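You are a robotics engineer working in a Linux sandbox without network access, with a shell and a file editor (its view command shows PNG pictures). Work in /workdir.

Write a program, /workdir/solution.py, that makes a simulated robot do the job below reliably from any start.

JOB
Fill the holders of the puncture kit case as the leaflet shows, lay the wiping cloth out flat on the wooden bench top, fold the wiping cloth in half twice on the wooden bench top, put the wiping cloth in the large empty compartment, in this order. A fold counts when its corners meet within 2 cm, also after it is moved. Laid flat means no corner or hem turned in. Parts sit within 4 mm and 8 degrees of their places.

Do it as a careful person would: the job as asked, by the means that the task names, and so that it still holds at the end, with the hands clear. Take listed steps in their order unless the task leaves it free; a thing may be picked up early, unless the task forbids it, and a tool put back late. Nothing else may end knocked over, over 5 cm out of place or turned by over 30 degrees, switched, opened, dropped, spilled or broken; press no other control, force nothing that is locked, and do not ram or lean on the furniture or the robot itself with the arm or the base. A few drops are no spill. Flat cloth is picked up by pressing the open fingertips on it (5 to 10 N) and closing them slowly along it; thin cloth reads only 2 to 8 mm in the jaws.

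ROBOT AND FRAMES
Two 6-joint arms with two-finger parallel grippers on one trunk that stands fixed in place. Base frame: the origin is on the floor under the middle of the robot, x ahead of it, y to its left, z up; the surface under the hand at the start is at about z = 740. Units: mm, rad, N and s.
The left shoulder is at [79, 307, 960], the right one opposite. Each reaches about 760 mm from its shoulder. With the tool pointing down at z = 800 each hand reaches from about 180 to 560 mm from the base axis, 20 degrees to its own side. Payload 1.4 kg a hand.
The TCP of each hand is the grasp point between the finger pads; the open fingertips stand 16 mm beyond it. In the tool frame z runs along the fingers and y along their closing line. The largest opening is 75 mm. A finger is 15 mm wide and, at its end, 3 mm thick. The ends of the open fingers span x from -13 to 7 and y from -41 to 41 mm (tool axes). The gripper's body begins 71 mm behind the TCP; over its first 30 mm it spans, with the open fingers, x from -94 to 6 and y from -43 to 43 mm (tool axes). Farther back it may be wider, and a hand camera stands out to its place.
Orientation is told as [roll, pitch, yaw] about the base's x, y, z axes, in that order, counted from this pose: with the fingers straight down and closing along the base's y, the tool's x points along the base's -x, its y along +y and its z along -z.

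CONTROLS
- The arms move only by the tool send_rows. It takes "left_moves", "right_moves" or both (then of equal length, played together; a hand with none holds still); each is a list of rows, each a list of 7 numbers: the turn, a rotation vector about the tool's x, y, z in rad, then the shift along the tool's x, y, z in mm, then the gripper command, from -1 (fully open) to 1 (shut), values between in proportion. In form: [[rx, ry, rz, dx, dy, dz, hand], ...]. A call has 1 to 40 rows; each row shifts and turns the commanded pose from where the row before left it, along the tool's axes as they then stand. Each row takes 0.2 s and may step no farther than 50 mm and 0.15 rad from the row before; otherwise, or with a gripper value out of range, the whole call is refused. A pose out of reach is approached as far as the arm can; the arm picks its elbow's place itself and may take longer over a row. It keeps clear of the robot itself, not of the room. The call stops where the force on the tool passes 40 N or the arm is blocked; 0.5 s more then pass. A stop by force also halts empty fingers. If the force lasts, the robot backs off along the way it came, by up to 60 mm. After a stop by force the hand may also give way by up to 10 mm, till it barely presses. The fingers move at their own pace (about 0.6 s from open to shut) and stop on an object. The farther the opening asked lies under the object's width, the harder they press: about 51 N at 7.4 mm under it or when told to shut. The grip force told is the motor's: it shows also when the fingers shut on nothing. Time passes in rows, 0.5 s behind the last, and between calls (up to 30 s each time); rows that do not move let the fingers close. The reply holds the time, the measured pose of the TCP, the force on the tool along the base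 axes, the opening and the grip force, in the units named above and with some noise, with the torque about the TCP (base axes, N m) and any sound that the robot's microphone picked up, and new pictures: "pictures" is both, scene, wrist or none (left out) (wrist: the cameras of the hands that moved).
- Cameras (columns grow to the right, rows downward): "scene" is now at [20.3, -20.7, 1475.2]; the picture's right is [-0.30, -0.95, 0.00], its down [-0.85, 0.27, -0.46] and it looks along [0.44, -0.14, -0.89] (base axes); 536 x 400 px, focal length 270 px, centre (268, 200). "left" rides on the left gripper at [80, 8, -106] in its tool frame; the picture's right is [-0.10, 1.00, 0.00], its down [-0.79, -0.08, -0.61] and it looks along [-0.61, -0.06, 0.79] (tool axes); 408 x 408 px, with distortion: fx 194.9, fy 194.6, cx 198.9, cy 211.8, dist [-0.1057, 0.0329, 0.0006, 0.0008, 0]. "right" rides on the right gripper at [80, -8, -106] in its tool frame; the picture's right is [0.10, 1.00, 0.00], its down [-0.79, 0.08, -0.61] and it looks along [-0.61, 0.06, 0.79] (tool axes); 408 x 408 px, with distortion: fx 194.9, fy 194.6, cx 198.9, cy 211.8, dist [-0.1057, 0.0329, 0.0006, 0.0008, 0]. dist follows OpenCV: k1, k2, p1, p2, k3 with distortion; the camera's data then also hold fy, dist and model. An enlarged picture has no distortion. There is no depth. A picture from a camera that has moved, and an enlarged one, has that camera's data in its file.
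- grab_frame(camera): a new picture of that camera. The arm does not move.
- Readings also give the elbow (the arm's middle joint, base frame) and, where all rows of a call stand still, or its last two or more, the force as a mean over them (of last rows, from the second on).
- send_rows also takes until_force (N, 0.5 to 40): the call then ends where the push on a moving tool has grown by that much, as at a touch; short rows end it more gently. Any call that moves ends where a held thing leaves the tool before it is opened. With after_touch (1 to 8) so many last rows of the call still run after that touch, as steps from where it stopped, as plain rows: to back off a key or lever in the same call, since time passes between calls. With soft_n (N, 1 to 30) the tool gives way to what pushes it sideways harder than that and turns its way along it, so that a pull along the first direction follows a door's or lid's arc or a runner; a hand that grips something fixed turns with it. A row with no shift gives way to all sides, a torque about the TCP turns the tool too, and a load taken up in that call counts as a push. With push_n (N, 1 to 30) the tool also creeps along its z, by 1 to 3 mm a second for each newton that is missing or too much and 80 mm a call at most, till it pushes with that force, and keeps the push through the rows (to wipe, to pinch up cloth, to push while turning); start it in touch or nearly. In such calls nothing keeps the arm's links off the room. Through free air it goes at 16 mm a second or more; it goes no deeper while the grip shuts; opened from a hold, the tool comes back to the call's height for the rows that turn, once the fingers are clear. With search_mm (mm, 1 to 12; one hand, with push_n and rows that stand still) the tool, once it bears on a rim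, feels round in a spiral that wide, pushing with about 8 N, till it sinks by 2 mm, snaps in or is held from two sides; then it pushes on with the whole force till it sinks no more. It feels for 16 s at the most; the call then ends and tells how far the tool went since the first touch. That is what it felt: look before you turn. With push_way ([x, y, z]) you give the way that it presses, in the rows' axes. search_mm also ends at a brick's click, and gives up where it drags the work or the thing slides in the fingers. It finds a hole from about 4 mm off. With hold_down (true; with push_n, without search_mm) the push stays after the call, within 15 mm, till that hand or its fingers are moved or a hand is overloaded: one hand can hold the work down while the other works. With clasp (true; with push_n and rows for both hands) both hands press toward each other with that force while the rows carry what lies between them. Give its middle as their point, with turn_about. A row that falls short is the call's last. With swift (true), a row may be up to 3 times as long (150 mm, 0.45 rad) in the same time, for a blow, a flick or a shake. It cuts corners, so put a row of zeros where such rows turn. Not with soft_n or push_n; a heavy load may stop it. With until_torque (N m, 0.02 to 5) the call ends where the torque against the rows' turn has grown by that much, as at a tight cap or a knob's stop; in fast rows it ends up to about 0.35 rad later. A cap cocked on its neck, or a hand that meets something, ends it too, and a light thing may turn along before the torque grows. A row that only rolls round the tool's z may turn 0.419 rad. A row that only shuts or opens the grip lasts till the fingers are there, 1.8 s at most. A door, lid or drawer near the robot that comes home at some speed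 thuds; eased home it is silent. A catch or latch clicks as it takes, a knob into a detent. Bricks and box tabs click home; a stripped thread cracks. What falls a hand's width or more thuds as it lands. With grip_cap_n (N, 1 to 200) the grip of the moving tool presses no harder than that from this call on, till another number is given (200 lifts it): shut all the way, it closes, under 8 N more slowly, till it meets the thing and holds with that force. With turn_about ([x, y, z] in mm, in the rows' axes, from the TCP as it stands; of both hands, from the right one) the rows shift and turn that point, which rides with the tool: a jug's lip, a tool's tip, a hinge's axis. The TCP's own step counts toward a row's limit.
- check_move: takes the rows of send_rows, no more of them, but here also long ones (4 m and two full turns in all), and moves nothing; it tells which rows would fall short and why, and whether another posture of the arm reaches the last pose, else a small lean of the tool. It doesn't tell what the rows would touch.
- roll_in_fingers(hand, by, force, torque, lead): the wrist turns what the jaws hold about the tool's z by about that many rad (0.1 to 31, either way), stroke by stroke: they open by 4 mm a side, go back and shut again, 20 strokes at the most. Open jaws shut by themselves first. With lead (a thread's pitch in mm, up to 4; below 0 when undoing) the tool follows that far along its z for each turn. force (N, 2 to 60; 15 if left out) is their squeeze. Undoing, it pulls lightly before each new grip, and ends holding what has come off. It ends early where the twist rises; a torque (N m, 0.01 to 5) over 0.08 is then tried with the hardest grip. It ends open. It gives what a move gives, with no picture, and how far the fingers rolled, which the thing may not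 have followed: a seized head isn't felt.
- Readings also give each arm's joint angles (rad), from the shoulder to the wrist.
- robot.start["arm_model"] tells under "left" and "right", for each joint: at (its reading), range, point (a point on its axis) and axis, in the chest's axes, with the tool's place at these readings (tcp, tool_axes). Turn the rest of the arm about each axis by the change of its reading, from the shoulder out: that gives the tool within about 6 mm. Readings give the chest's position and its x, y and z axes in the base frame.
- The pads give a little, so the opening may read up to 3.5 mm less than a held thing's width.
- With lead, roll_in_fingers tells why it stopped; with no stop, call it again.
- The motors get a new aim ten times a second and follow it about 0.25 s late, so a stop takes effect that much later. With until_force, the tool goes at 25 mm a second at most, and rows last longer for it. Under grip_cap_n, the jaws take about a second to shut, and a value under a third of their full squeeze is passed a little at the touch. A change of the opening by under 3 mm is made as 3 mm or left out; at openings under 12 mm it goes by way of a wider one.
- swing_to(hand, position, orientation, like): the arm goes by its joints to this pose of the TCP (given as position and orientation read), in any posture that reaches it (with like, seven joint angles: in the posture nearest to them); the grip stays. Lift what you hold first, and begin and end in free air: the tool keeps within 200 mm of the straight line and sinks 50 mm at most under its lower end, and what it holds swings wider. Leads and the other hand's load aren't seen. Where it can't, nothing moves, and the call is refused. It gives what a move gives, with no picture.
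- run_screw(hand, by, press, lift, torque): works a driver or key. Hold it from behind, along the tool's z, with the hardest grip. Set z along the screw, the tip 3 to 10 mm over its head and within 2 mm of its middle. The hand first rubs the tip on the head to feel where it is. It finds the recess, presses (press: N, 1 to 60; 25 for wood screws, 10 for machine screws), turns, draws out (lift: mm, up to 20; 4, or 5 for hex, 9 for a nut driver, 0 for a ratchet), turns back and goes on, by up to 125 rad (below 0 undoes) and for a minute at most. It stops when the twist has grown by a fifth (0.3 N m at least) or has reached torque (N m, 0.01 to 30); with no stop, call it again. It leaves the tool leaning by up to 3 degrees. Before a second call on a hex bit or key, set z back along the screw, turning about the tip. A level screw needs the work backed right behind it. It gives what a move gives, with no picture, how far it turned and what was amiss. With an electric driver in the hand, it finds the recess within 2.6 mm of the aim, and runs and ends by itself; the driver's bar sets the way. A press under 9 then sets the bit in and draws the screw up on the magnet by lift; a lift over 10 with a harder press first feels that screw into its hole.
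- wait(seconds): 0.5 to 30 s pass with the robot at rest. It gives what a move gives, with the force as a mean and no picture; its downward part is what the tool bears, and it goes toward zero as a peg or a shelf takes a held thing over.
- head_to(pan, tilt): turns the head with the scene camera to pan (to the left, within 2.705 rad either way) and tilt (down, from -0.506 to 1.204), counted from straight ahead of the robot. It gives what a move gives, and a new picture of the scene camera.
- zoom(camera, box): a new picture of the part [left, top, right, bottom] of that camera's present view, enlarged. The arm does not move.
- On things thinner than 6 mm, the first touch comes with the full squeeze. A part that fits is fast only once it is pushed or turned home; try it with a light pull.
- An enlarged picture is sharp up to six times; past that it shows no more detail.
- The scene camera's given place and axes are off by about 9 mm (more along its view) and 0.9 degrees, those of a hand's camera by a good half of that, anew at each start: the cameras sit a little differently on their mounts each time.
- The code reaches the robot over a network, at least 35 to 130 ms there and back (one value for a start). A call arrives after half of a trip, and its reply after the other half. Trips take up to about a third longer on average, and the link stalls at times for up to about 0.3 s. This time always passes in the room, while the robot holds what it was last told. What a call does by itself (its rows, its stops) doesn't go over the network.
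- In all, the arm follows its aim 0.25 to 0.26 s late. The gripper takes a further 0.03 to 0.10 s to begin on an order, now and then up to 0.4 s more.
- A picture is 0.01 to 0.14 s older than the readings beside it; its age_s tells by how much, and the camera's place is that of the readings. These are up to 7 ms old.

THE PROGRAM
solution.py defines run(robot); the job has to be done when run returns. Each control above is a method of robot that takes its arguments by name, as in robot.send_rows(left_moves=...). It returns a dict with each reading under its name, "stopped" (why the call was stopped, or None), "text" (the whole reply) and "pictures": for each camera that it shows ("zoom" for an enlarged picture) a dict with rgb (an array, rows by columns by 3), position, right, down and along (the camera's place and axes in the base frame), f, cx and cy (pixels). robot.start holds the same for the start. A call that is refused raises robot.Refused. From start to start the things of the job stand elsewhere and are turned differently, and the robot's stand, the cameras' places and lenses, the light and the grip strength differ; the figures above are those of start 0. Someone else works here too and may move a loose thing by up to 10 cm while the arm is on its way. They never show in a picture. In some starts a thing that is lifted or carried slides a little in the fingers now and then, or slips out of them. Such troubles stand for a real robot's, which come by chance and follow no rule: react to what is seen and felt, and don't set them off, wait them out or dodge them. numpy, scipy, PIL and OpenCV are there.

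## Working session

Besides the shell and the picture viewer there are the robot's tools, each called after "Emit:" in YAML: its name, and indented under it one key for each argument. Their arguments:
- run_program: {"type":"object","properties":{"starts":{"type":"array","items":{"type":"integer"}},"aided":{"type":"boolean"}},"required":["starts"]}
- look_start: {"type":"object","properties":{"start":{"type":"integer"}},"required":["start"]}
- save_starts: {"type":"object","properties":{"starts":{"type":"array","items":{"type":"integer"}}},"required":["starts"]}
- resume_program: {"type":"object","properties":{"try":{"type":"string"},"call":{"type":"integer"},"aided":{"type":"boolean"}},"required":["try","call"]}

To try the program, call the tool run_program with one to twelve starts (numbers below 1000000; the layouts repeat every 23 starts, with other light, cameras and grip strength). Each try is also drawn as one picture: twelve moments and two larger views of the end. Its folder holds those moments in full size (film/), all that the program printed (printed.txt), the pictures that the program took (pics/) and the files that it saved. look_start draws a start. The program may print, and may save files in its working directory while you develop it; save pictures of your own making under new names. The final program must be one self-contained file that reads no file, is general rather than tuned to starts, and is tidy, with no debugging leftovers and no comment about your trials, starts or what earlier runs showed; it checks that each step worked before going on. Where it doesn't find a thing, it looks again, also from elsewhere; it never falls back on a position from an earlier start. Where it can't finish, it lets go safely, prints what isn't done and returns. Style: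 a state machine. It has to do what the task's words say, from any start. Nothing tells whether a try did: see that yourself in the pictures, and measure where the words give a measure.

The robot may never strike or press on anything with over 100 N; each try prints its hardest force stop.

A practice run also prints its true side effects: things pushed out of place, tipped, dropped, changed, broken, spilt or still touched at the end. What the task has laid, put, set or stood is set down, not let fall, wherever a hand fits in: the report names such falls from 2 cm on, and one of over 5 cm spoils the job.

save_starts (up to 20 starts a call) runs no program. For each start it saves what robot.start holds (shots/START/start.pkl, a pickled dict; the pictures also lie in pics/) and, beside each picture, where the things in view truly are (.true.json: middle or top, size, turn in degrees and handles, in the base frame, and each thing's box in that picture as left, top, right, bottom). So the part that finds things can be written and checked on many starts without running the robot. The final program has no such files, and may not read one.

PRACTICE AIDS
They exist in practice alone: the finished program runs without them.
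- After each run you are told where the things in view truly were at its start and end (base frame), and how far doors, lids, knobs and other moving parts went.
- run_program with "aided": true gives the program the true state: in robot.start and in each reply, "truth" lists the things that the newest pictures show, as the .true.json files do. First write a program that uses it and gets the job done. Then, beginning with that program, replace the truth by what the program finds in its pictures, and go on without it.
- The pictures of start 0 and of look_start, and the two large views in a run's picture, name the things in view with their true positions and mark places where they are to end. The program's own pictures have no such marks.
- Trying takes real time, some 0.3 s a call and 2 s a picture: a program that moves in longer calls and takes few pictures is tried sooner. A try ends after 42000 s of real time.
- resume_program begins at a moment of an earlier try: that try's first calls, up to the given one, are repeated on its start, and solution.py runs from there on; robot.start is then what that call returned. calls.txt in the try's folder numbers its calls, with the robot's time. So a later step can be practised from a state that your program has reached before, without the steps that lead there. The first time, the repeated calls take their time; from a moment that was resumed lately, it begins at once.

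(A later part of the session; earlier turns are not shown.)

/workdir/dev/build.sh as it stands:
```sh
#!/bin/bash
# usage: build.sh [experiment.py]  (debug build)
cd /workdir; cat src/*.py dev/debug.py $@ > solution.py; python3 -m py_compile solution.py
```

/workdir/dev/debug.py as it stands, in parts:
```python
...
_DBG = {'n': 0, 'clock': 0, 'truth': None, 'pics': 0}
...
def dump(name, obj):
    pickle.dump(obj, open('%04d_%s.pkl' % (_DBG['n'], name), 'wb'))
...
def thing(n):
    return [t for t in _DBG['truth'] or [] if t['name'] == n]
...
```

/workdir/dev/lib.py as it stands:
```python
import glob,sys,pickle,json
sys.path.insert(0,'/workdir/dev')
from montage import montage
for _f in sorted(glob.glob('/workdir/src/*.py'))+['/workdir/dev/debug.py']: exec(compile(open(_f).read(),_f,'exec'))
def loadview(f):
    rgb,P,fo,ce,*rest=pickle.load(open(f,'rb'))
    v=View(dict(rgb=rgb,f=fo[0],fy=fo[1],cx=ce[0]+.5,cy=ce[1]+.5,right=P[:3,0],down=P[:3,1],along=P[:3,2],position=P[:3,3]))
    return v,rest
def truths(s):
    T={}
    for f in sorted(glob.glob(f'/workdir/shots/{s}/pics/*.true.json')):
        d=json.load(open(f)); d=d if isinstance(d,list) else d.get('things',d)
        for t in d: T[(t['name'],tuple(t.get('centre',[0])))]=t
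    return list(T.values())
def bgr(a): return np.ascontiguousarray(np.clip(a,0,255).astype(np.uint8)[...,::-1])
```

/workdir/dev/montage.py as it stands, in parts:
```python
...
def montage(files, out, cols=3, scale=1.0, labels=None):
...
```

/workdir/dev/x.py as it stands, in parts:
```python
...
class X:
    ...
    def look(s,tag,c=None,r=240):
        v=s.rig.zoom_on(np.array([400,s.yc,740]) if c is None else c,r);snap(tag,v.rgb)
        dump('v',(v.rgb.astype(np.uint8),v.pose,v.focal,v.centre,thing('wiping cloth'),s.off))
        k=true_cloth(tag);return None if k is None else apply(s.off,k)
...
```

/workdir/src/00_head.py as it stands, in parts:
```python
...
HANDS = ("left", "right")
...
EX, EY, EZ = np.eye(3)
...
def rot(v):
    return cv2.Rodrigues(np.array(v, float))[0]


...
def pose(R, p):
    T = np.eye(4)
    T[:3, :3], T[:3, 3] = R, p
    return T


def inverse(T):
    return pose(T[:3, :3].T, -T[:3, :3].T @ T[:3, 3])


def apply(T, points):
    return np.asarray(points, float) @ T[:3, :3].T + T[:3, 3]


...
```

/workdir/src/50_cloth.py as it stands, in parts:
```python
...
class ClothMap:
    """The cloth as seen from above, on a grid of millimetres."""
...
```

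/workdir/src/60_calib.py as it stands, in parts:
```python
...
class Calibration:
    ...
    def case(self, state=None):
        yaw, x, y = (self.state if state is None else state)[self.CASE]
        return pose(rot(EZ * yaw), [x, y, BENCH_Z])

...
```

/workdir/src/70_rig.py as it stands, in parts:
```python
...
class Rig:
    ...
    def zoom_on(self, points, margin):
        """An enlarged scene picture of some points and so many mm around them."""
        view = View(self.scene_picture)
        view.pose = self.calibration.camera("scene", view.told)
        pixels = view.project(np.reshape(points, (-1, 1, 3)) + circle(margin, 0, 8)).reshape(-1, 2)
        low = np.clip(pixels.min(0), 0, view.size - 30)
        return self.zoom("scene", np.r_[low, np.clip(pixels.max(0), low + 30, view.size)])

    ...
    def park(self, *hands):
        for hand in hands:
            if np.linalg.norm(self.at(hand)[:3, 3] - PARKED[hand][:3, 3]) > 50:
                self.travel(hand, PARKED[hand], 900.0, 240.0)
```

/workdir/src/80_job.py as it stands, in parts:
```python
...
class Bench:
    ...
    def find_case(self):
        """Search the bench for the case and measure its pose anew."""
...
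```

```bash
cd /workdir && cat dev/e2.py dev/e3.py dev/montage.py; ls shots/0 shots/0/pics; python3 -c "
exec(open('dev/lib.py').read())
for t in truths(0): print({k:v for k,v in t.items() if k!='box'})
"
```

```text
def P(x,y,z): return np.array([x,y,z],float)
def flat(v): return unit(v*[1,1,0])
def hsnap(rig,h): snap('hand',rig.zoom(h,[120,140,280,300]).rgb)
def top(x,tag):
    k=true_cloth(tag);v=x.rig.zoom_on([400,x.yc,740],250);m=ClothMap(v,[400,x.yc]);snap(tag,m.rgb[::-1,::-1][90:-90,90:-90])
    dump('v',(v.rgb.astype(np.uint8),v.pose,v.focal,v.centre,thing('wiping cloth'),x.off))
    return apply(x.off,np.array(thing('wiping cloth')[0]['own_corners']))
def top(x,tag):
    v=x.rig.zoom_on([400,x.yc,740],250);m=ClothMap(v,[400,x.yc]);snap(tag,m.rgb[::-1,::-1][90:-90,90:-90])
    dump('v',(v.rgb.astype(np.uint8),v.pose,v.focal,v.centre,thing('wiping cloth'),x.off))
    return apply(x.off,true_cloth(tag))
def take2(x,ch,a,b,out):
    al=flat(a-b)
    for h,c in (('left',a),('right',b)):
        sg=SIDE[h];lim=sg*np.sign(out[0])*0.8
        for tr in range(2):
            if ch.pinch(h,c-al*sg*(16+4*tr)-out*(20+5*tr),out,(0,lim)): break
        hsnap(x.rig,h)
def lay(x,ch,a,b,sg):
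    rig=x.rig;al=flat(a-b);out=np.cross(al,EZ)*sg
    take2(x,ch,a,b,out)
    w=128;far=sg>0
    def go(pts,speed,turn=0):
        ch.carry({h:[P(xx,x.yc+SIDE[h]*hw,z) for xx,z,hw in pts] for h in HANDS},speed,turn)
        trace('go',rig.width('left'),rig.width('right'),rig.force('left'),rig.force('right'),apply(rig.at('left'),TIPS),apply(rig.at('right'),TIPS))
    x0=375-sg*150
    go([(380,850,105),(380,1000,w-5),(x0,1010,w)],120,wrap(np.pi/2-heading(al)));x.robot.wait(seconds=1);snap('hang',rig.zoom_on(P(x0,x.yc,900),220).rgb[:,60:-60]);true_cloth('hang')
    go([(x0,970,w),(x0+sg*60,860,w),(x0+sg*130,795,w),(x0+sg*220,755,w),(x0+sg*255,744,w)],100)
    for h in HANDS: ch.let_go(h,P(x0+sg*255,x.yc+SIDE[h]*w,744),EX*sg)
    rig.park(*HANDS)
def main(robot):
    x=X(robot);x.setup();rig=x.rig;ch=ClothHands(rig)
    k=x.look('heap',apply(x.off,thing('wiping cloth')[0]['centre']),180);x.save('s0')
    c=apply(x.off,thing('wiping cloth')[0]['centre'])
    h='left';p=k[2]+[18,25,0]
    for tr in range(3):
        if ch.pinch(h,p+P(8,8,0)*tr,-EY,(-.8,.3)): break
    e=P(p[0]-130,x.yc-100,770);m=(p+e)/2;m[2]=785
    ch.carry({h:[m,e,P(e[0]-5,e[1]-20,744)]});ch.let_go(h,P(e[0]-5,e[1]-20,744),-EY);rig.park(h)
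    k=top(x,'released');x.save('s1')
    lay(x,ch,k[3],k[2],-1)
    k=top(x,'laid1');x.save('s2')
    lay(x,ch,k[0],k[1],1)
    k=top(x,'laid2');x.save('s3')
def release(x,ch,h,point,out,z=747,stroke=0):
    rig=x.rig;T=ch.holding(h,P(*point[:2],z),ch.yaw[h]);ac=T[:3,1]*np.sign(T[:3,1]@out)
    rig.go({h:[T]},50,loaded=True)
    rig.work_jaws(h,56,shifted(T,ac*15));hsnap(rig,h)
    p=apply(shifted(T,ac*15),TIPS)+out*stroke
    ch.carry({h:[p,p+EZ*40]},70)
def arc(a,b,peak):
    return [a+(b-a)*u+EZ*z for u,z in ((0.1,0.35*peak),(0.3,0.8*peak),(0.5,peak),(0.75,0.65*peak),(0.92,0.3*peak),(1,14))]
def main(robot):
    x=X(robot,saved(robot));rig=x.rig;ch=ClothHands(rig)
    k=x.look('heap');k[:,2]=741
    al=flat(k[3]-k[2]);out=-np.cross(al,EZ)
    S={'left':k[3]-al*17-out*32,'right':k[2]+al*17-out*32};E={'left':k[0]-al*17+out*22,'right':k[1]+al*17+out*22}
    for h in HANDS: ch.pinch(h,S[h],out)
    k=x.look('heap');k[:,2]=741;E={'left':k[0]-al*17+out*22,'right':k[1]+al*17+out*22}
    ch.carry({h:arc(S[h],E[h],90) for h in HANDS});x.look('heap')
    for h in HANDS: release(x,ch,h,E[h],-out,stroke=STROKE)
    rig.park(*HANDS);k=top(x,'fold1');x.save('s3');k[:,2]=741
    h='left';s=(k[0]+k[3])/2+out*66-al*32;e=(k[1]+k[2])/2+out*66+al*22
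    ch.pinch(h,s,al);hsnap(rig,h);k=x.look('heap');k[:,2]=741;e=(k[1]+k[2])/2+out*66+al*22
    ch.carry({h:arc(s,e,90)});release(x,ch,h,e,-al,750,stroke=STROKE)
    rig.park(*HANDS);k=top(x,'fold2');x.save('s4');k[:,2]=741
    h='right';s=k.mean(0)+out*66+al*36
    ch.OPENING=56;ch.pinch(h,s,-al);hsnap(rig,h)
    c=apply(x.cal.case(),[COMPARTMENT_X,0,4]);e=c-EY*35
    ch.carry({h:[s+P(0,-40,60),s+P(0,-90,150),c+P(0,60,150)]});snap('hang',rig.zoom_on(c+P(0,60,100),150).rgb[:,60:-60])
    ch.carry({h:[c+P(0,60,115),c+P(0,25,55),e+EZ*22]});release(x,ch,h,e,-EY,751)
    rig.park(*HANDS);x.look('end',c,130)
import cv2, numpy as np, sys
def montage(files, out, cols=3, scale=1.0, labels=None):
    files=files or [np.zeros((20,20,3),np.uint8)]
    ims=[cv2.imread(f) if isinstance(f,str) else f for f in files]
    ims=[cv2.resize(i,None,fx=scale,fy=scale,interpolation=cv2.INTER_AREA if scale<1 else cv2.INTER_CUBIC) for i in ims]
    h=max(i.shape[0] for i in ims); w=max(i.shape[1] for i in ims)
    rows=(len(ims)+cols-1)//cols
    M=np.zeros((rows*h,cols*w,3),np.uint8)
    for k,i in enumerate(ims):
        if i.ndim==2: i=cv2.cvtColor(i,cv2.COLOR_GRAY2BGR)
        i=i.copy()
        lab=labels[k] if labels else (files[k][-28:] if isinstance(files[k],str) else str(k))
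        cv2.putText(i,str(lab),(3,14),0,0.45,(0,0,0),3);cv2.putText(i,str(lab),(3,14),0,0.45,(0,255,255),1)
        M[(k//cols)*h:(k//cols)*h+i.shape[0],(k%cols)*w:(k%cols)*w+i.shape[1]]=i
    cv2.imwrite(out,M)
if __name__=='__main__':
    montage(sys.argv[4:],sys.argv[1],int(sys.argv[2]),float(sys.argv[3]))
shots/0:
pics
start.pkl

shots/0/pics:
000_left.json
000_left.png
000_left.true.json
000_right.json
000_right.png
000_right.true.json
000_scene.json
000_scene.png
000_scene.true.json
{'name': 'puncture kit case', 'centre': [422.0, -237.0, 751.0], 'size': [200.0, 390.0, 22.0], 'yaw': -80.0, 'tilt': 0, 'foot_top_z': [740.0, 762.0]}
{'name': 'tyre lever', 'centre': [430.0, 115.0, 754.0], 'size': [18.0, 104.0, 12.0], 'yaw': -154.0, 'tilt': 10, 'foot_top_z': [740.0, 769.0]}
{'name': 'tyre lever', 'centre': [375.0, 1.0, 755.0], 'size': [18.0, 104.0, 12.0], 'yaw': -99.0, 'tilt': 0, 'foot_top_z': [749.0, 761.0]}
{'name': 'gas cartridge', 'centre': [381.0, 44.0, 760.0], 'size': [22.0, 86.0, 22.0], 'yaw': -99.0, 'tilt': 2, 'foot_top_z': [749.0, 771.0]}
{'name': 'gas cartridge', 'centre': [368.0, -45.0, 760.0], 'size': [22.0, 86.0, 22.0], 'yaw': -99.0, 'tilt': 2, 'foot_top_z': [749.0, 771.0]}
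{'name': 'patch tin', 'centre': [240.0, -18.0, 760.0], 'size': [47.0, 47.0, 22.0], 'yaw': -99.0, 'tilt': 0, 'foot_top_z': [749.0, 771.0]}
{'name': 'spoke key', 'centre': [251.0, 51.0, 757.0], 'size': [32.0, 32.0, 16.0], 'yaw': -99.0, 'tilt': 0, 'foot_top_z': [749.0, 765.0]}
{'name': 'glue bottle', 'centre': [305.0, 110.0, 775.0], 'size': [26.0, 26.0, 52.0], 'yaw': -87.0, 'tilt': 0, 'foot_top_z': [749.0, 801.0]}
{'name': 'wiping cloth', 'centre': [620.0, 58.0, 755.0], 'corners': [[523.0, 1.0, 743.0], [694.0, 2.0, 774.0], [595.0, 186.0, 741.0], [534.0, 153.0, 743.0]], 'top_z': 801.0, 'own_corners': [[685.0, 81.0, 741.0], [686.0, 8.0, 741.0], [523.0, 1.0, 743.0], [595.0, 186.0, 741.0]], 'lies_open': 0.31}
{'name': 'large empty compartment', 'top': [516.0, -221.0, 744.0], 'size': [192.0, 190.0], 'yaw': -80.0}
{'name': 'torch', 'centre': [439.0, 594.0, 970.0], 'size': [167.0, 44.0, 44.0], 'yaw': 1.0, 'tilt': 0, 'foot_top_z': [948.0, 992.0], 'handles': [[415.0, 593.0, 966.0]]}
{'name': 'puncture parts board', 'centre': [319.0, 31.0, 746.0], 'size': [190.0, 250.0, 13.0], 'yaw': -99.0, 'tilt': 0, 'foot_top_z': [740.0, 753.0]}
```

View /workdir/start0/pics/000_scene.png

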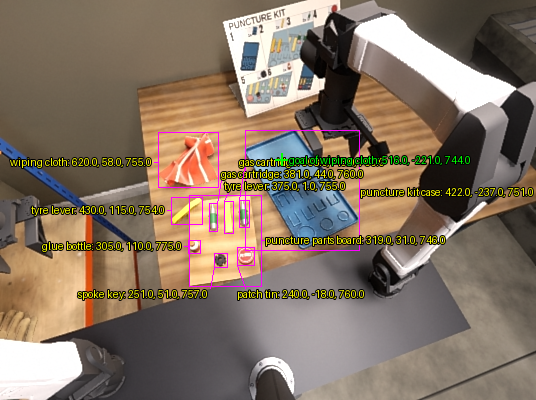

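```bash
cd /workdir && ls runs/01[6-9]*/*_v.pkl runs/020*/*_v.pkl | wc -l && cat > tmp/a.py <<'E'
exec(open('dev/lib.py').read())
fs=sorted(glob.glob('runs/01[6-9]*/*_v.pkl')+glob.glob('runs/020*/*_v.pkl'))
ims=[];L=[]
for f in fs:
    v,(t,off)=loadview(f)
    c=apply(off,t[0]['centre'])
    m=ClothMap(v,c,200)
    im=bgr(m.rgb); cs,_=cv2.findContours(m.mask.astype(np.uint8),0,1); cv2.drawContours(im,cs,-1,(255,0,0),1)
    ims.append(im[::-1,::-1].copy());L.append(f[5:8]+'s'+f[14:20]+' %.2f %d'%(t[0]['lies_open'],m.area/1000))
montage(ims,'tmp/m.png',7,0.55,L)
E
python3 tmp/a.py
```

```text
24
```

View /workdir/tmp/m.png

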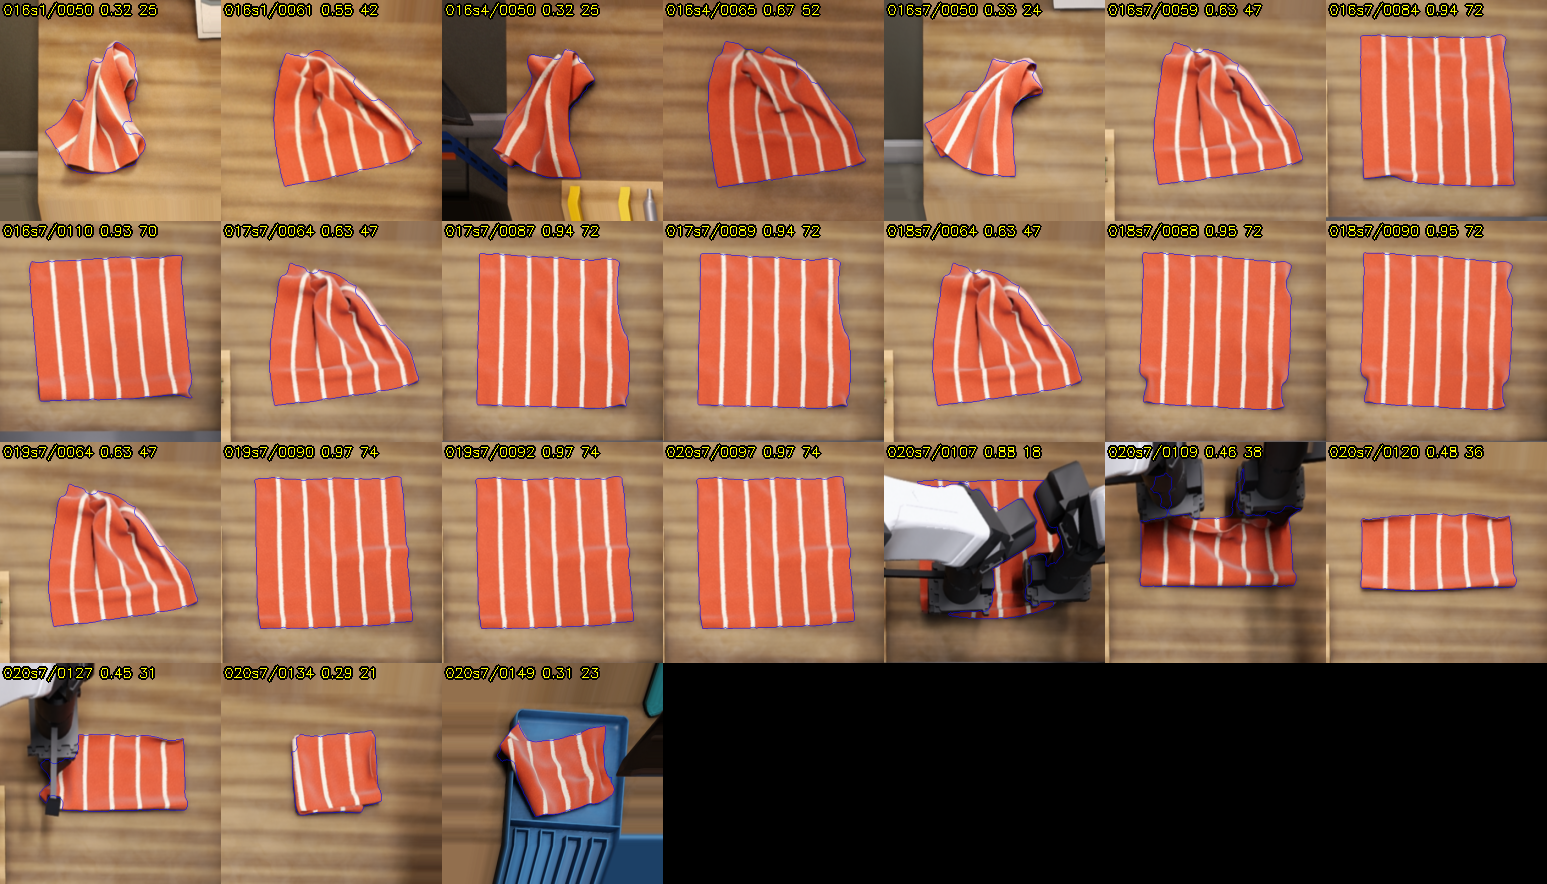

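```bash
cd /workdir && cat > dev/e4.py <<'E'
def keep(tag,v,extra=None): dump(tag,(v.rgb.astype(np.uint8),v.pose,v.focal,v.centre,extra,v.clear.astype(np.uint8)))
def main(robot):
    x=X(robot);rig,b,cal=x.rig,x.b,x.cal
    rig.park(*HANDS);b.find_case();v=rig.look('scene')
    C=cal.case();t=thing('puncture kit case')[0]
    off=C@inverse(pose(rot(EZ*np.radians(t['yaw']+90)),[*t['centre'][:2],740]))
    tr=list(_DBG['truth'])
    keep('scene',v,(tr,off,C))
    keep('heap',rig.zoom_on(apply(off,thing('wiping cloth')[0]['centre']),170))
    keep('board',rig.zoom_on(apply(off,thing('puncture parts board')[0]['centre']),200))
    for t in tr:
        if t['name'] in ('tyre lever','gas cartridge','patch tin','spoke key','glue bottle'):
            keep('part',rig.zoom_on(apply(off,t['centre']),85),t)
E
dev/build.sh dev/x.py dev/e4.py
```

```text
(no output)
```

Emit:
run_program:
  starts: [23,24,25,26,27,28,29,30,31,32,33,34]
  aided: true

```text
start 23: the program ran to its end; ended at 8 s after 18 calls; force stops 0; side effects: none; picture: runs/021_start23/film.png
truly, at the start (base frame, mm): puncture kit case middle [422.0, -237.0, 751.0], turned -80.0 degrees; tyre lever middle [430.0, 115.0, 754.0], turned -154.0 degrees; tyre lever middle [375.0, 1.0, 755.0], turned -99.0 degrees; gas cartridge middle [381.0, 44.0, 760.0], turned -99.0 degrees; gas cartridge middle [368.0, -45.0, 760.0], turned -99.0 degrees; patch tin middle [240.0, -18.0, 760.0], turned -99.0 degrees; spoke key middle [251.0, 51.0, 757.0], turned -99.0 degrees; glue bottle middle [305.0, 110.0, 775.0], turned -87.0 degrees; wiping cloth middle [620.0, 58.0, 755.0], its own corners [[685.0, 81.0, 741.0], [686.0, 8.0, 741.0], [523.0, 1.0, 743.0], [595.0, 186.0, 741.0]], 31%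 lying open; wooden bench top top [590.0, -400.0, 740.0], turned -90.0 degrees; large empty compartment top [516.0, -221.0, 744.0], turned -80.0 degrees; puncture parts board middle [319.0, 31.0, 746.0], turned -99.0 degrees
truly, at the end (base frame, mm): puncture kit case middle [422.0, -237.0, 751.0], turned -80.0 degrees; tyre lever middle [430.0, 115.0, 754.0], turned -154.0 degrees; tyre lever middle [375.0, 1.0, 755.0], turned -99.0 degrees; gas cartridge middle [381.0, 44.0, 760.0], turned -99.0 degrees; gas cartridge middle [368.0, -45.0, 760.0], turned -99.0 degrees; patch tin middle [240.0, -18.0, 760.0], turned -99.0 degrees; spoke key middle [251.0, 51.0, 757.0], turned -99.0 degrees; glue bottle middle [305.0, 110.0, 775.0], turned -87.0 degrees; wiping cloth middle [620.0, 58.0, 755.0], its own corners [[685.0, 81.0, 741.0], [686.0, 8.0, 741.0], [523.0, 1.0, 743.0], [595.0, 186.0, 741.0]], 31% lying open; wooden bench top top [590.0, -400.0, 740.0], turned -90.0 degrees; large empty compartment top [516.0, -221.0, 744.0], turned -80.0 degrees

start 24: the program ran to its end; ended at 7 s after 18 calls; force stops 0; side effects: none; picture: runs/021_start24/film.png
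truly, at the start (base frame, mm): puncture kit case middle [389.0, -122.0, 751.0], turned 118.0 degrees; tyre lever middle [337.0, 268.0, 755.0], turned -74.0 degrees; tyre lever middle [330.0, 153.0, 755.0], turned -90.0 degrees; gas cartridge middle [330.0, 197.0, 760.0], turned -90.0 degrees; gas cartridge middle [330.0, 107.0, 760.0], turned -90.0 degrees; patch tin middle [200.0, 114.0, 760.0], turned -90.0 degrees; spoke key middle [200.0, 184.0, 757.0], turned -90.0 degrees; glue bottle middle [225.0, 242.0, 775.0], turned -52.0 degrees; wiping cloth middle [610.0, 237.0, 761.0], its own corners [[646.0, 266.0, 741.0], [678.0, 196.0, 741.0], [530.0, 184.0, 741.0], [574.0, 355.0, 741.0]], 32% lying open; wooden bench top top [540.0, -250.0, 740.0], turned -90.0 degrees; large empty compartment top [304.0, -167.0, 744.0], turned 118.0 degrees; puncture parts board middle [270.0, 175.0, 746.0], turned -90.0 degrees
truly, at the end (base frame, mm): puncture kit case middle [389.0, -122.0, 751.0], turned 118.0 degrees; tyre lever middle [337.0, 268.0, 755.0], turned -74.0 degrees; tyre lever middle [330.0, 153.0, 755.0], turned -90.0 degrees; gas cartridge middle [330.0, 197.0, 760.0], turned -90.0 degrees; gas cartridge middle [330.0, 107.0, 760.0], turned -90.0 degrees; patch tin middle [200.0, 114.0, 760.0], turned -90.0 degrees; spoke key middle [200.0, 184.0, 757.0], turned -90.0 degrees; glue bottle middle [225.0, 242.0, 775.0], turned -52.0 degrees; wiping cloth middle [610.0, 237.0, 761.0], its own corners [[646.0, 266.0, 741.0], [678.0, 196.0, 741.0], [530.0, 184.0, 741.0], [574.0, 355.0, 741.0]], 32% lying open; wooden bench top top [540.0, -250.0, 740.0], turned -90.0 degrees; large empty compartment top [304.0, -167.0, 744.0], turned 118.0 degrees; puncture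 parts board middle [270.0, 175.0, 746.0], turned -90.0 degrees

start 25: the program ran to its end; ended at 7 s after 18 calls; force stops 0; side effects: none; picture: runs/021_start25/film.png
truly, at the start (base frame, mm): puncture kit case middle [339.0, -52.0, 751.0], turned -91.0 degrees; tyre lever middle [395.0, 105.0, 755.0], turned -90.0 degrees; tyre lever middle [330.0, 153.0, 755.0], turned -90.0 degrees; gas cartridge middle [330.0, 197.0, 760.0], turned -90.0 degrees; gas cartridge middle [284.0, 100.0, 760.0], turned -61.0 degrees; patch tin middle [349.0, 258.0, 760.0], turned -45.0 degrees; spoke key middle [248.0, 238.0, 757.0], turned 10.0 degrees; glue bottle middle [182.0, 129.0, 775.0], turned -170.0 degrees; wiping cloth middle [555.0, 296.0, 757.0], its own corners [[578.0, 324.0, 744.0], [626.0, 273.0, 741.0], [494.0, 244.0, 741.0], [462.0, 387.0, 739.0]], 27% lying open; wooden bench top top [540.0, -250.0, 740.0], turned -90.0 degrees; large empty compartment top [435.0, -54.0, 744.0], turned -91.0 degrees; puncture parts board middle [270.0, 175.0, 746.0], turned -90.0 degrees
truly, at the end (base frame, mm): puncture kit case middle [339.0, -52.0, 751.0], turned -91.0 degrees; tyre lever middle [395.0, 105.0, 755.0], turned -90.0 degrees; tyre lever middle [330.0, 153.0, 755.0], turned -90.0 degrees; gas cartridge middle [330.0, 197.0, 760.0], turned -90.0 degrees; gas cartridge middle [284.0, 100.0, 760.0], turned -61.0 degrees; patch tin middle [349.0, 258.0, 760.0], turned -45.0 degrees; spoke key middle [248.0, 238.0, 757.0], turned 10.0 degrees; glue bottle middle [182.0, 129.0, 775.0], turned -170.0 degrees; wiping cloth middle [555.0, 296.0, 757.0], its own corners [[578.0, 324.0, 744.0], [626.0, 273.0, 741.0], [494.0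, 244.0, 741.0], [462.0, 387.0, 739.0]], 27% lying open; wooden bench top top [540.0, -250.0, 740.0], turned -90.0 degrees; large empty compartment top [435.0, -54.0, 744.0], turned -91.0 degrees; puncture parts board middle [270.0, 175.0, 746.0], turned -90.0 degrees

start 26: the program ran to its end; ended at 7 s after 18 calls; force stops 0; side effects: none; picture: runs/021_start26/film.png
truly, at the start (base frame, mm): puncture kit case middle [405.0, 43.0, 751.0], turned -99.0 degrees; tyre lever middle [410.0, 389.0, 755.0], turned -95.0 degrees; tyre lever middle [403.0, 299.0, 755.0], turned -95.0 degrees; gas cartridge middle [254.0, 332.0, 760.0], turned -10.0 degrees; gas cartridge middle [399.0, 253.0, 760.0], turned -95.0 degrees; patch tin middle [306.0, 260.0, 760.0], turned -108.0 degrees; spoke key middle [314.0, 348.0, 757.0], turned -84.0 degrees; glue bottle middle [325.0, 407.0, 775.0], turned 8.0 degrees; wiping cloth middle [566.0, 362.0, 757.0], its own corners [[594.0, 386.0, 741.0], [639.0, 339.0, 741.0], [472.0, 297.0, 741.0], [508.0, 484.0, 741.0]], 31% lying open; wooden bench top top [590.0, -100.0, 740.0], turned -90.0 degrees; large empty compartment top [500.0, 28.0, 744.0], turned -99.0 degrees; puncture parts board middle [345.0, 326.0, 746.0], turned -95.0 degrees
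truly, at the end (base frame, mm): puncture kit case middle [405.0, 43.0, 751.0], turned -99.0 degrees; tyre lever middle [410.0, 389.0, 755.0], turned -95.0 degrees; tyre lever middle [403.0, 299.0, 755.0], turned -95.0 degrees; gas cartridge middle [254.0, 332.0, 760.0], turned -10.0 degrees; gas cartridge middle [399.0, 253.0, 760.0], turned -95.0 degrees; patch tin middle [306.0, 260.0, 760.0], turned -108.0 degrees; spoke key middle [314.0, 348.0, 757.0], turned -84.0 degrees; glue bottle middle [325.0, 407.0, 775.0], turned 8.0 degrees; wiping cloth middle [566.0, 362.0, 757.0], its own corners [[594.0, 386.0, 741.0], [639.0, 339.0, 741.0], [472.0, 297.0, 741.0], [508.0, 484.0, 741.0]], 31% lying open; wooden bench top top [590.0, -100.0, 740.0], turned -90.0 degrees; large empty compartment top [500.0, 28.0, 744.0], turned -99.0 degrees; puncture parts board middle [345.0, 326.0, 746.0], turned -95.0 degrees

start 27: the program ran to its end; ended at 7 s after 18 calls; force stops 0; side effects: none; picture: runs/021_start27/film.png
truly, at the start (base frame, mm): puncture kit case middle [402.0, 99.0, 751.0], turned -89.0 degrees; tyre lever middle [377.0, 389.0, 755.0], turned -91.0 degrees; tyre lever middle [375.0, 299.0, 755.0], turned -91.0 degrees; gas cartridge middle [295.0, 396.0, 760.0], turned 173.0 degrees; gas cartridge middle [374.0, 252.0, 760.0], turned -91.0 degrees; patch tin middle [244.0, 263.0, 760.0], turned -91.0 degrees; spoke key middle [245.0, 333.0, 757.0], turned -91.0 degrees; glue bottle middle [247.0, 392.0, 775.0], turned -91.0 degrees; wiping cloth middle [573.0, 433.0, 753.0], its own corners [[617.0, 457.0, 744.0], [635.0, 392.0, 741.0], [452.0, 383.0, 741.0], [500.0, 545.0, 722.0]], 32% lying open; wooden bench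 top top [590.0, -100.0, 740.0], turned -90.0 degrees; large empty compartment top [498.0, 101.0, 744.0], turned -89.0 degrees; puncture parts board middle [315.0, 322.0, 746.0], turned -91.0 degrees
truly, at the end (base frame, mm): puncture kit case middle [402.0, 99.0, 751.0], turned -89.0 degrees; tyre lever middle [377.0, 389.0, 755.0], turned -91.0 degrees; tyre lever middle [375.0, 299.0, 755.0], turned -91.0 degrees; gas cartridge middle [295.0, 396.0, 760.0], turned 173.0 degrees; gas cartridge middle [374.0, 252.0, 760.0], turned -91.0 degrees; patch tin middle [244.0, 263.0, 760.0], turned -91.0 degrees; spoke key middle [245.0, 333.0, 757.0], turned -91.0 degrees; glue bottle middle [247.0, 392.0, 775.0], turned -91.0 degrees; wiping cloth middle [573.0, 433.0, 753.0], its own corners [[617.0, 457.0, 744.0], [635.0, 392.0, 741.0], [452.0, 383.0, 741.0], [500.0, 545.0, 722.0]], 32% lying open; wooden bench top top [590.0, -100.0, 740.0], turned -90.0 degrees; large empty compartment top [498.0, 101.0, 744.0], turned -89.0 degrees; puncture parts board middle [315.0, 322.0, 746.0], turned -91.0 degrees

start 28: the program ran to its end; ended at 8 s after 18 calls; force stops 0; side effects: none; picture: runs/021_start28/film.png
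truly, at the start (base frame, mm): puncture kit case middle [438.0, -147.0, 751.0], turned -87.0 degrees; tyre lever middle [327.0, 201.0, 755.0], turned -78.0 degrees; tyre lever middle [369.0, 103.0, 755.0], turned -94.0 degrees; gas cartridge middle [371.0, 147.0, 760.0], turned -94.0 degrees; gas cartridge middle [366.0, 57.0, 760.0], turned -94.0 degrees; patch tin middle [254.0, 51.0, 760.0], turned -81.0 degrees; spoke key middle [264.0, 117.0, 757.0], turned 52.0 degrees; glue bottle middle [227.0, 219.0, 775.0], turned 13.0 degrees; wiping cloth middle [609.0, 244.0, 756.0], its own corners [[634.0, 284.0, 741.0], [673.0, 223.0, 741.0], [537.0, 170.0, 741.0], [514.0, 338.0, 734.0]], 28% lying open; wooden bench top top [590.0, -300.0, 740.0], turned -90.0 degrees; large empty compartment top [533.0, -142.0, 744.0], turned -87.0 degrees; puncture parts board middle [310.0, 129.0, 746.0], turned -94.0 degrees
truly, at the end (base frame, mm): puncture kit case middle [438.0, -147.0, 751.0], turned -87.0 degrees; tyre lever middle [327.0, 201.0, 755.0], turned -78.0 degrees; tyre lever middle [369.0, 103.0, 755.0], turned -94.0 degrees; gas cartridge middle [371.0, 147.0, 760.0], turned -94.0 degrees; gas cartridge middle [366.0, 57.0, 760.0], turned -94.0 degrees; patch tin middle [254.0, 51.0, 760.0], turned -81.0 degrees; spoke key middle [264.0, 117.0, 757.0], turned 52.0 degrees; glue bottle middle [227.0, 219.0, 775.0], turned 13.0 degrees; wiping cloth middle [609.0, 244.0, 756.0], its own corners [[634.0, 284.0, 741.0], [673.0, 223.0, 741.0], [537.0, 170.0, 741.0], [514.0, 338.0, 734.0]], 28% lying open; wooden bench top top [590.0, -300.0, 740.0], turned -90.0 degrees; large empty compartment top [533.0, -142.0, 744.0], turned -87.0 degrees; puncture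 parts board middle [310.0, 129.0, 746.0], turned -94.0 degrees; torch middle [439.0, 694.0, 970.0], turned 1.0 degrees

start 29: the program ran to its end; ended at 6 s after 18 calls; force stops 0; side effects: none; picture: runs/021_start29/film.png
truly, at the start (base frame, mm): puncture kit case middle [453.0, -196.0, 751.0], turned -105.0 degrees; tyre lever middle [475.0, 170.0, 754.0], turned -110.0 degrees; tyre lever middle [439.0, 48.0, 755.0], turned -89.0 degrees; gas cartridge middle [438.0, 92.0, 760.0], turned -89.0 degrees; gas cartridge middle [484.0, -6.0, 760.0], turned -105.0 degrees; patch tin middle [310.0, 6.0, 760.0], turned -89.0 degrees; spoke key middle [308.0, 76.0, 757.0], turned -89.0 degrees; glue bottle middle [342.0, 152.0, 775.0], turned -35.0 degrees; wiping cloth middle [689.0, 132.0, 756.0], its own corners [[745.0, 161.0, 741.0], [758.0, 89.0, 741.0], [627.0, 53.0, 743.0], [675.0, 258.0, 741.0]], 32% lying open; large empty compartment top [546.0, -220.0, 744.0], turned -105.0 degrees; torch middle [489.0, 644.0, 970.0], turned 1.0 degrees; puncture parts board middle [378.0, 69.0, 746.0], turned -89.0 degrees
truly, at the end (base frame, mm): puncture kit case middle [453.0, -196.0, 751.0], turned -105.0 degrees; tyre lever middle [475.0, 170.0, 754.0], turned -110.0 degrees; tyre lever middle [439.0, 48.0, 755.0], turned -89.0 degrees; gas cartridge middle [438.0, 92.0, 760.0], turned -89.0 degrees; gas cartridge middle [484.0, -6.0, 760.0], turned -105.0 degrees; patch tin middle [310.0, 6.0, 760.0], turned -89.0 degrees; spoke key middle [308.0, 76.0, 757.0], turned -89.0 degrees; glue bottle middle [342.0, 152.0, 775.0], turned -35.0 degrees; wiping cloth middle [689.0, 132.0, 756.0], its own corners [[745.0, 161.0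, 741.0], [758.0, 89.0, 741.0], [627.0, 53.0, 743.0], [675.0, 258.0, 741.0]], 32% lying open; wooden bench top top [640.0, -350.0, 740.0], turned -90.0 degrees; large empty compartment top [546.0, -220.0, 744.0], turned -105.0 degrees; torch middle [489.0, 644.0, 970.0], turned 1.0 degrees

start 30: the program ran to its end; ended at 6 s after 18 calls; force stops 0; side effects: none; picture: runs/021_start30/film.png
truly, at the start (base frame, mm): puncture kit case middle [450.0, -86.0, 751.0], turned -94.0 degrees; tyre lever middle [369.0, 239.0, 755.0], turned -90.0 degrees; tyre lever middle [370.0, 149.0, 755.0], turned -90.0 degrees; gas cartridge middle [370.0, 193.0, 760.0], turned -90.0 degrees; gas cartridge middle [370.0, 103.0, 760.0], turned -90.0 degrees; patch tin middle [240.0, 110.0, 760.0], turned -90.0 degrees; spoke key middle [240.0, 180.0, 757.0], turned -90.0 degrees; glue bottle middle [265.0, 233.0, 775.0], turned 167.0 degrees; wiping cloth middle [622.0, 235.0, 752.0], its own corners [[654.0, 244.0, 743.0], [671.0, 186.0, 741.0], [503.0, 199.0, 743.0], [598.0, 364.0, 742.0]], 33% lying open; wooden bench top top [590.0, -250.0, 740.0], turned -90.0 degrees; large empty compartment top [546.0, -92.0, 744.0], turned -94.0 degrees; puncture parts board middle [310.0, 171.0, 746.0], turned -90.0 degrees
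truly, at the end (base frame, mm): puncture kit case middle [450.0, -86.0, 751.0], turned -94.0 degrees; tyre lever middle [369.0, 239.0, 755.0], turned -90.0 degrees; tyre lever middle [370.0, 149.0, 755.0], turned -90.0 degrees; gas cartridge middle [370.0, 193.0, 760.0], turned -90.0 degrees; gas cartridge middle [370.0, 103.0, 760.0], turned -90.0 degrees; patch tin middle [240.0, 110.0, 760.0], turned -90.0 degrees; spoke key middle [240.0, 180.0, 757.0], turned -90.0 degrees; glue bottle middle [265.0, 233.0, 775.0], turned 167.0 degrees; wiping cloth middle [622.0, 235.0, 752.0], its own corners [[654.0, 244.0, 743.0], [671.0, 186.0, 741.0], [503.0, 199.0, 743.0], [598.0, 364.0, 742.0]], 33% lying open; wooden bench top top [590.0, -250.0, 740.0], turned -90.0 degrees; large empty compartment top [546.0, -92.0, 744.0], turned -94.0 degrees; puncture parts board middle [310.0, 171.0, 746.0], turned -90.0 degrees

start 31: the program ran to its end; ended at 7 s after 18 calls; force stops 0; side effects: none; picture: runs/021_start31/film.png
truly, at the start (base frame, mm): puncture kit case middle [418.0, -48.0, 751.0], turned -79.0 degrees; tyre lever middle [362.0, 328.0, 752.0], turned 75.0 degrees; tyre lever middle [356.0, 201.0, 755.0], turned -89.0 degrees; gas cartridge middle [355.0, 245.0, 760.0], turned -89.0 degrees; gas cartridge middle [357.0, 155.0, 760.0], turned -89.0 degrees; patch tin middle [227.0, 160.0, 760.0], turned -89.0 degrees; spoke key middle [253.0, 217.0, 757.0], turned 157.0 degrees; glue bottle middle [225.0, 289.0, 775.0], turned -89.0 degrees; wiping cloth middle [631.0, 326.0, 756.0], its own corners [[668.0, 349.0, 741.0], [681.0, 277.0, 741.0], [528.0, 265.0, 742.0], [602.0, 439.0, 705.0]], 33% lying open; wooden bench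 top top [590.0, -200.0, 740.0], turned -90.0 degrees; large empty compartment top [512.0, -29.0, 744.0], turned -79.0 degrees; puncture parts board middle [296.0, 222.0, 746.0], turned -89.0 degrees
truly, at the end (base frame, mm): puncture kit case middle [418.0, -48.0, 751.0], turned -79.0 degrees; tyre lever middle [362.0, 328.0, 752.0], turned 75.0 degrees; tyre lever middle [356.0, 201.0, 755.0], turned -89.0 degrees; gas cartridge middle [355.0, 245.0, 760.0], turned -89.0 degrees; gas cartridge middle [357.0, 155.0, 760.0], turned -89.0 degrees; patch tin middle [227.0, 160.0, 760.0], turned -89.0 degrees; spoke key middle [253.0, 217.0, 757.0], turned 157.0 degrees; glue bottle middle [225.0, 289.0, 775.0], turned -89.0 degrees; wiping cloth middle [631.0, 326.0, 756.0], its own corners [[668.0, 349.0, 741.0], [681.0, 277.0, 741.0], [528.0, 265.0, 742.0], [602.0, 439.0, 705.0]], 33% lying open; wooden bench top top [590.0, -200.0, 740.0], turned -90.0 degrees; large empty compartment top [512.0, -29.0, 744.0], turned -79.0 degrees; puncture parts board middle [296.0, 222.0, 746.0], turned -89.0 degrees

start 32: the program ran to its end; ended at 7 s after 18 calls; force stops 0; side effects: none; picture: runs/021_start32/film.png
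truly, at the start (base frame, mm): puncture kit case middle [404.0, -262.0, 751.0], turned -75.0 degrees; tyre lever middle [338.0, 110.0, 755.0], turned -113.0 degrees; tyre lever middle [380.0, 3.0, 755.0], turned -90.0 degrees; gas cartridge middle [520.0, 53.0, 751.0], turned -37.0 degrees; gas cartridge middle [355.0, -43.0, 760.0], turned 90.0 degrees; patch tin middle [266.0, -28.0, 760.0], turned -91.0 degrees; spoke key middle [451.0, -41.0, 755.0], turned -16.0 degrees; glue bottle middle [237.0, 167.0, 753.0], turned 0.0 degrees; wiping cloth middle [643.0, 116.0, 757.0], its own corners [[665.0, 154.0, 741.0], [726.0, 106.0, 741.0], [583.0, 24.0, 742.0], [556.0, 221.0, 741.0]], 31% lying open; large empty compartment top [497.0, -237.0, 744.0], turned -75.0 degrees; torch middle [438.0, 594.0, 970.0], turned 1.0 degrees; puncture parts board middle [320.0, 25.0, 746.0], turned -90.0 degrees
truly, at the end (base frame, mm): puncture kit case middle [404.0, -262.0, 751.0], turned -75.0 degrees; tyre lever middle [338.0, 110.0, 755.0], turned -113.0 degrees; tyre lever middle [380.0, 3.0, 755.0], turned -90.0 degrees; gas cartridge middle [520.0, 53.0, 751.0], turned -37.0 degrees; gas cartridge middle [355.0, -43.0, 760.0], turned 90.0 degrees; patch tin middle [266.0, -28.0, 760.0], turned -91.0 degrees; spoke key middle [451.0, -41.0, 755.0], turned -16.0 degrees; glue bottle middle [237.0, 167.0, 753.0], turned 0.0 degrees; wiping cloth middle [643.0, 116.0, 757.0], its own corners [[665.0, 154.0, 741.0], [726.0, 106.0, 741.0], [583.0, 24.0, 742.0], [556.0, 221.0, 741.0]], 31% lying open; wooden bench top top [590.0, -400.0, 740.0], turned -90.0 degrees; large empty compartment top [497.0, -237.0, 744.0], turned -75.0 degrees; torch middle [438.0, 594.0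, 970.0], turned 1.0 degrees

start 33: the program ran to its end; ended at 7 s after 18 calls; force stops 0; side effects: none; picture: runs/021_start33/film.png
truly, at the start (base frame, mm): puncture kit case middle [348.0, -202.0, 751.0], turned 79.0 degrees; tyre lever middle [309.0, 177.0, 754.0], turned -63.0 degrees; tyre lever middle [321.0, 52.0, 755.0], turned -96.0 degrees; gas cartridge middle [326.0, 95.0, 760.0], turned -96.0 degrees; gas cartridge middle [316.0, 6.0, 760.0], turned -96.0 degrees; patch tin middle [188.0, 27.0, 760.0], turned -96.0 degrees; spoke key middle [212.0, 110.0, 757.0], turned 169.0 degrees; glue bottle middle [182.0, 177.0, 775.0], turned 125.0 degrees; wiping cloth middle [583.0, 184.0, 760.0], its own corners [[623.0, 199.0, 741.0], [648.0, 104.0, 741.0], [474.0, 149.0, 743.0], [558.0, 297.0, 716.0]], 27% lying open; wooden bench top top [540.0, -350.0, 740.0], turned -90.0 degrees; large empty compartment top [254.0, -184.0, 744.0], turned 79.0 degrees; puncture parts board middle [264.0, 80.0, 746.0], turned -96.0 degrees
truly, at the end (base frame, mm): puncture kit case middle [348.0, -202.0, 751.0], turned 79.0 degrees; tyre lever middle [309.0, 177.0, 754.0], turned -63.0 degrees; tyre lever middle [321.0, 52.0, 755.0], turned -96.0 degrees; gas cartridge middle [326.0, 95.0, 760.0], turned -96.0 degrees; gas cartridge middle [316.0, 6.0, 760.0], turned -96.0 degrees; patch tin middle [188.0, 27.0, 760.0], turned -96.0 degrees; spoke key middle [212.0, 110.0, 757.0], turned 169.0 degrees; glue bottle middle [182.0, 177.0, 775.0], turned 125.0 degrees; wiping cloth middle [583.0, 184.0, 760.0], its own corners [[623.0, 199.0, 741.0], [648.0, 104.0, 741.0], [474.0, 149.0, 743.0], [558.0, 297.0, 716.0]], 27% lying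 open; wooden bench top top [540.0, -350.0, 740.0], turned -90.0 degrees; large empty compartment top [254.0, -184.0, 744.0], turned 79.0 degrees; torch middle [389.0, 644.0, 970.0], turned 1.0 degrees; puncture parts board middle [264.0, 80.0, 746.0], turned -96.0 degrees

start 34: the program ran to its end; ended at 7 s after 18 calls; force stops 0; side effects: none; picture: runs/021_start34/film.png
truly, at the start (base frame, mm): puncture kit case middle [453.0, -28.0, 751.0], turned -99.0 degrees; tyre lever middle [367.0, 325.0, 754.0], turned -34.0 degrees; tyre lever middle [385.0, 202.0, 755.0], turned -93.0 degrees; gas cartridge middle [387.0, 245.0, 760.0], turned -93.0 degrees; gas cartridge middle [383.0, 155.0, 760.0], turned -93.0 degrees; patch tin middle [268.0, 177.0, 760.0], turned 42.0 degrees; spoke key middle [289.0, 240.0, 757.0], turned 93.0 degrees; glue bottle middle [291.0, 293.0, 775.0], turned -9.0 degrees; wiping cloth middle [601.0, 311.0, 757.0], its own corners [[632.0, 347.0, 745.0], [666.0, 295.0, 741.0], [518.0, 282.0, 741.0], [532.0, 416.0, 741.0]], 28% lying open; wooden bench top top [590.0, -200.0, 740.0], turned -90.0 degrees; large empty compartment top [547.0, -44.0, 744.0], turned -99.0 degrees; puncture parts board middle [326.0, 226.0, 746.0], turned -93.0 degrees
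truly, at the end (base frame, mm): puncture kit case middle [453.0, -28.0, 751.0], turned -99.0 degrees; tyre lever middle [367.0, 325.0, 754.0], turned -34.0 degrees; tyre lever middle [385.0, 202.0, 755.0], turned -93.0 degrees; gas cartridge middle [387.0, 245.0, 760.0], turned -93.0 degrees; gas cartridge middle [383.0, 155.0, 760.0], turned -93.0 degrees; patch tin middle [268.0, 177.0, 760.0], turned 42.0 degrees; spoke key middle [289.0, 240.0, 757.0], turned 93.0 degrees; glue bottle middle [291.0, 293.0, 775.0], turned -9.0 degrees; wiping cloth middle [601.0, 311.0, 757.0], its own corners [[632.0, 347.0, 745.0], [666.0, 295.0, 741.0], [518.0, 282.0, 741.0], [532.0, 416.0, 741.0]], 28% lying open; wooden bench top top [590.0, -200.0, 740.0], turned -90.0 degrees; large empty compartment top [547.0, -44.0, 744.0], turned -99.0 degrees; puncture parts board middle [326.0, 226.0, 746.0], turned -93.0 degrees
```

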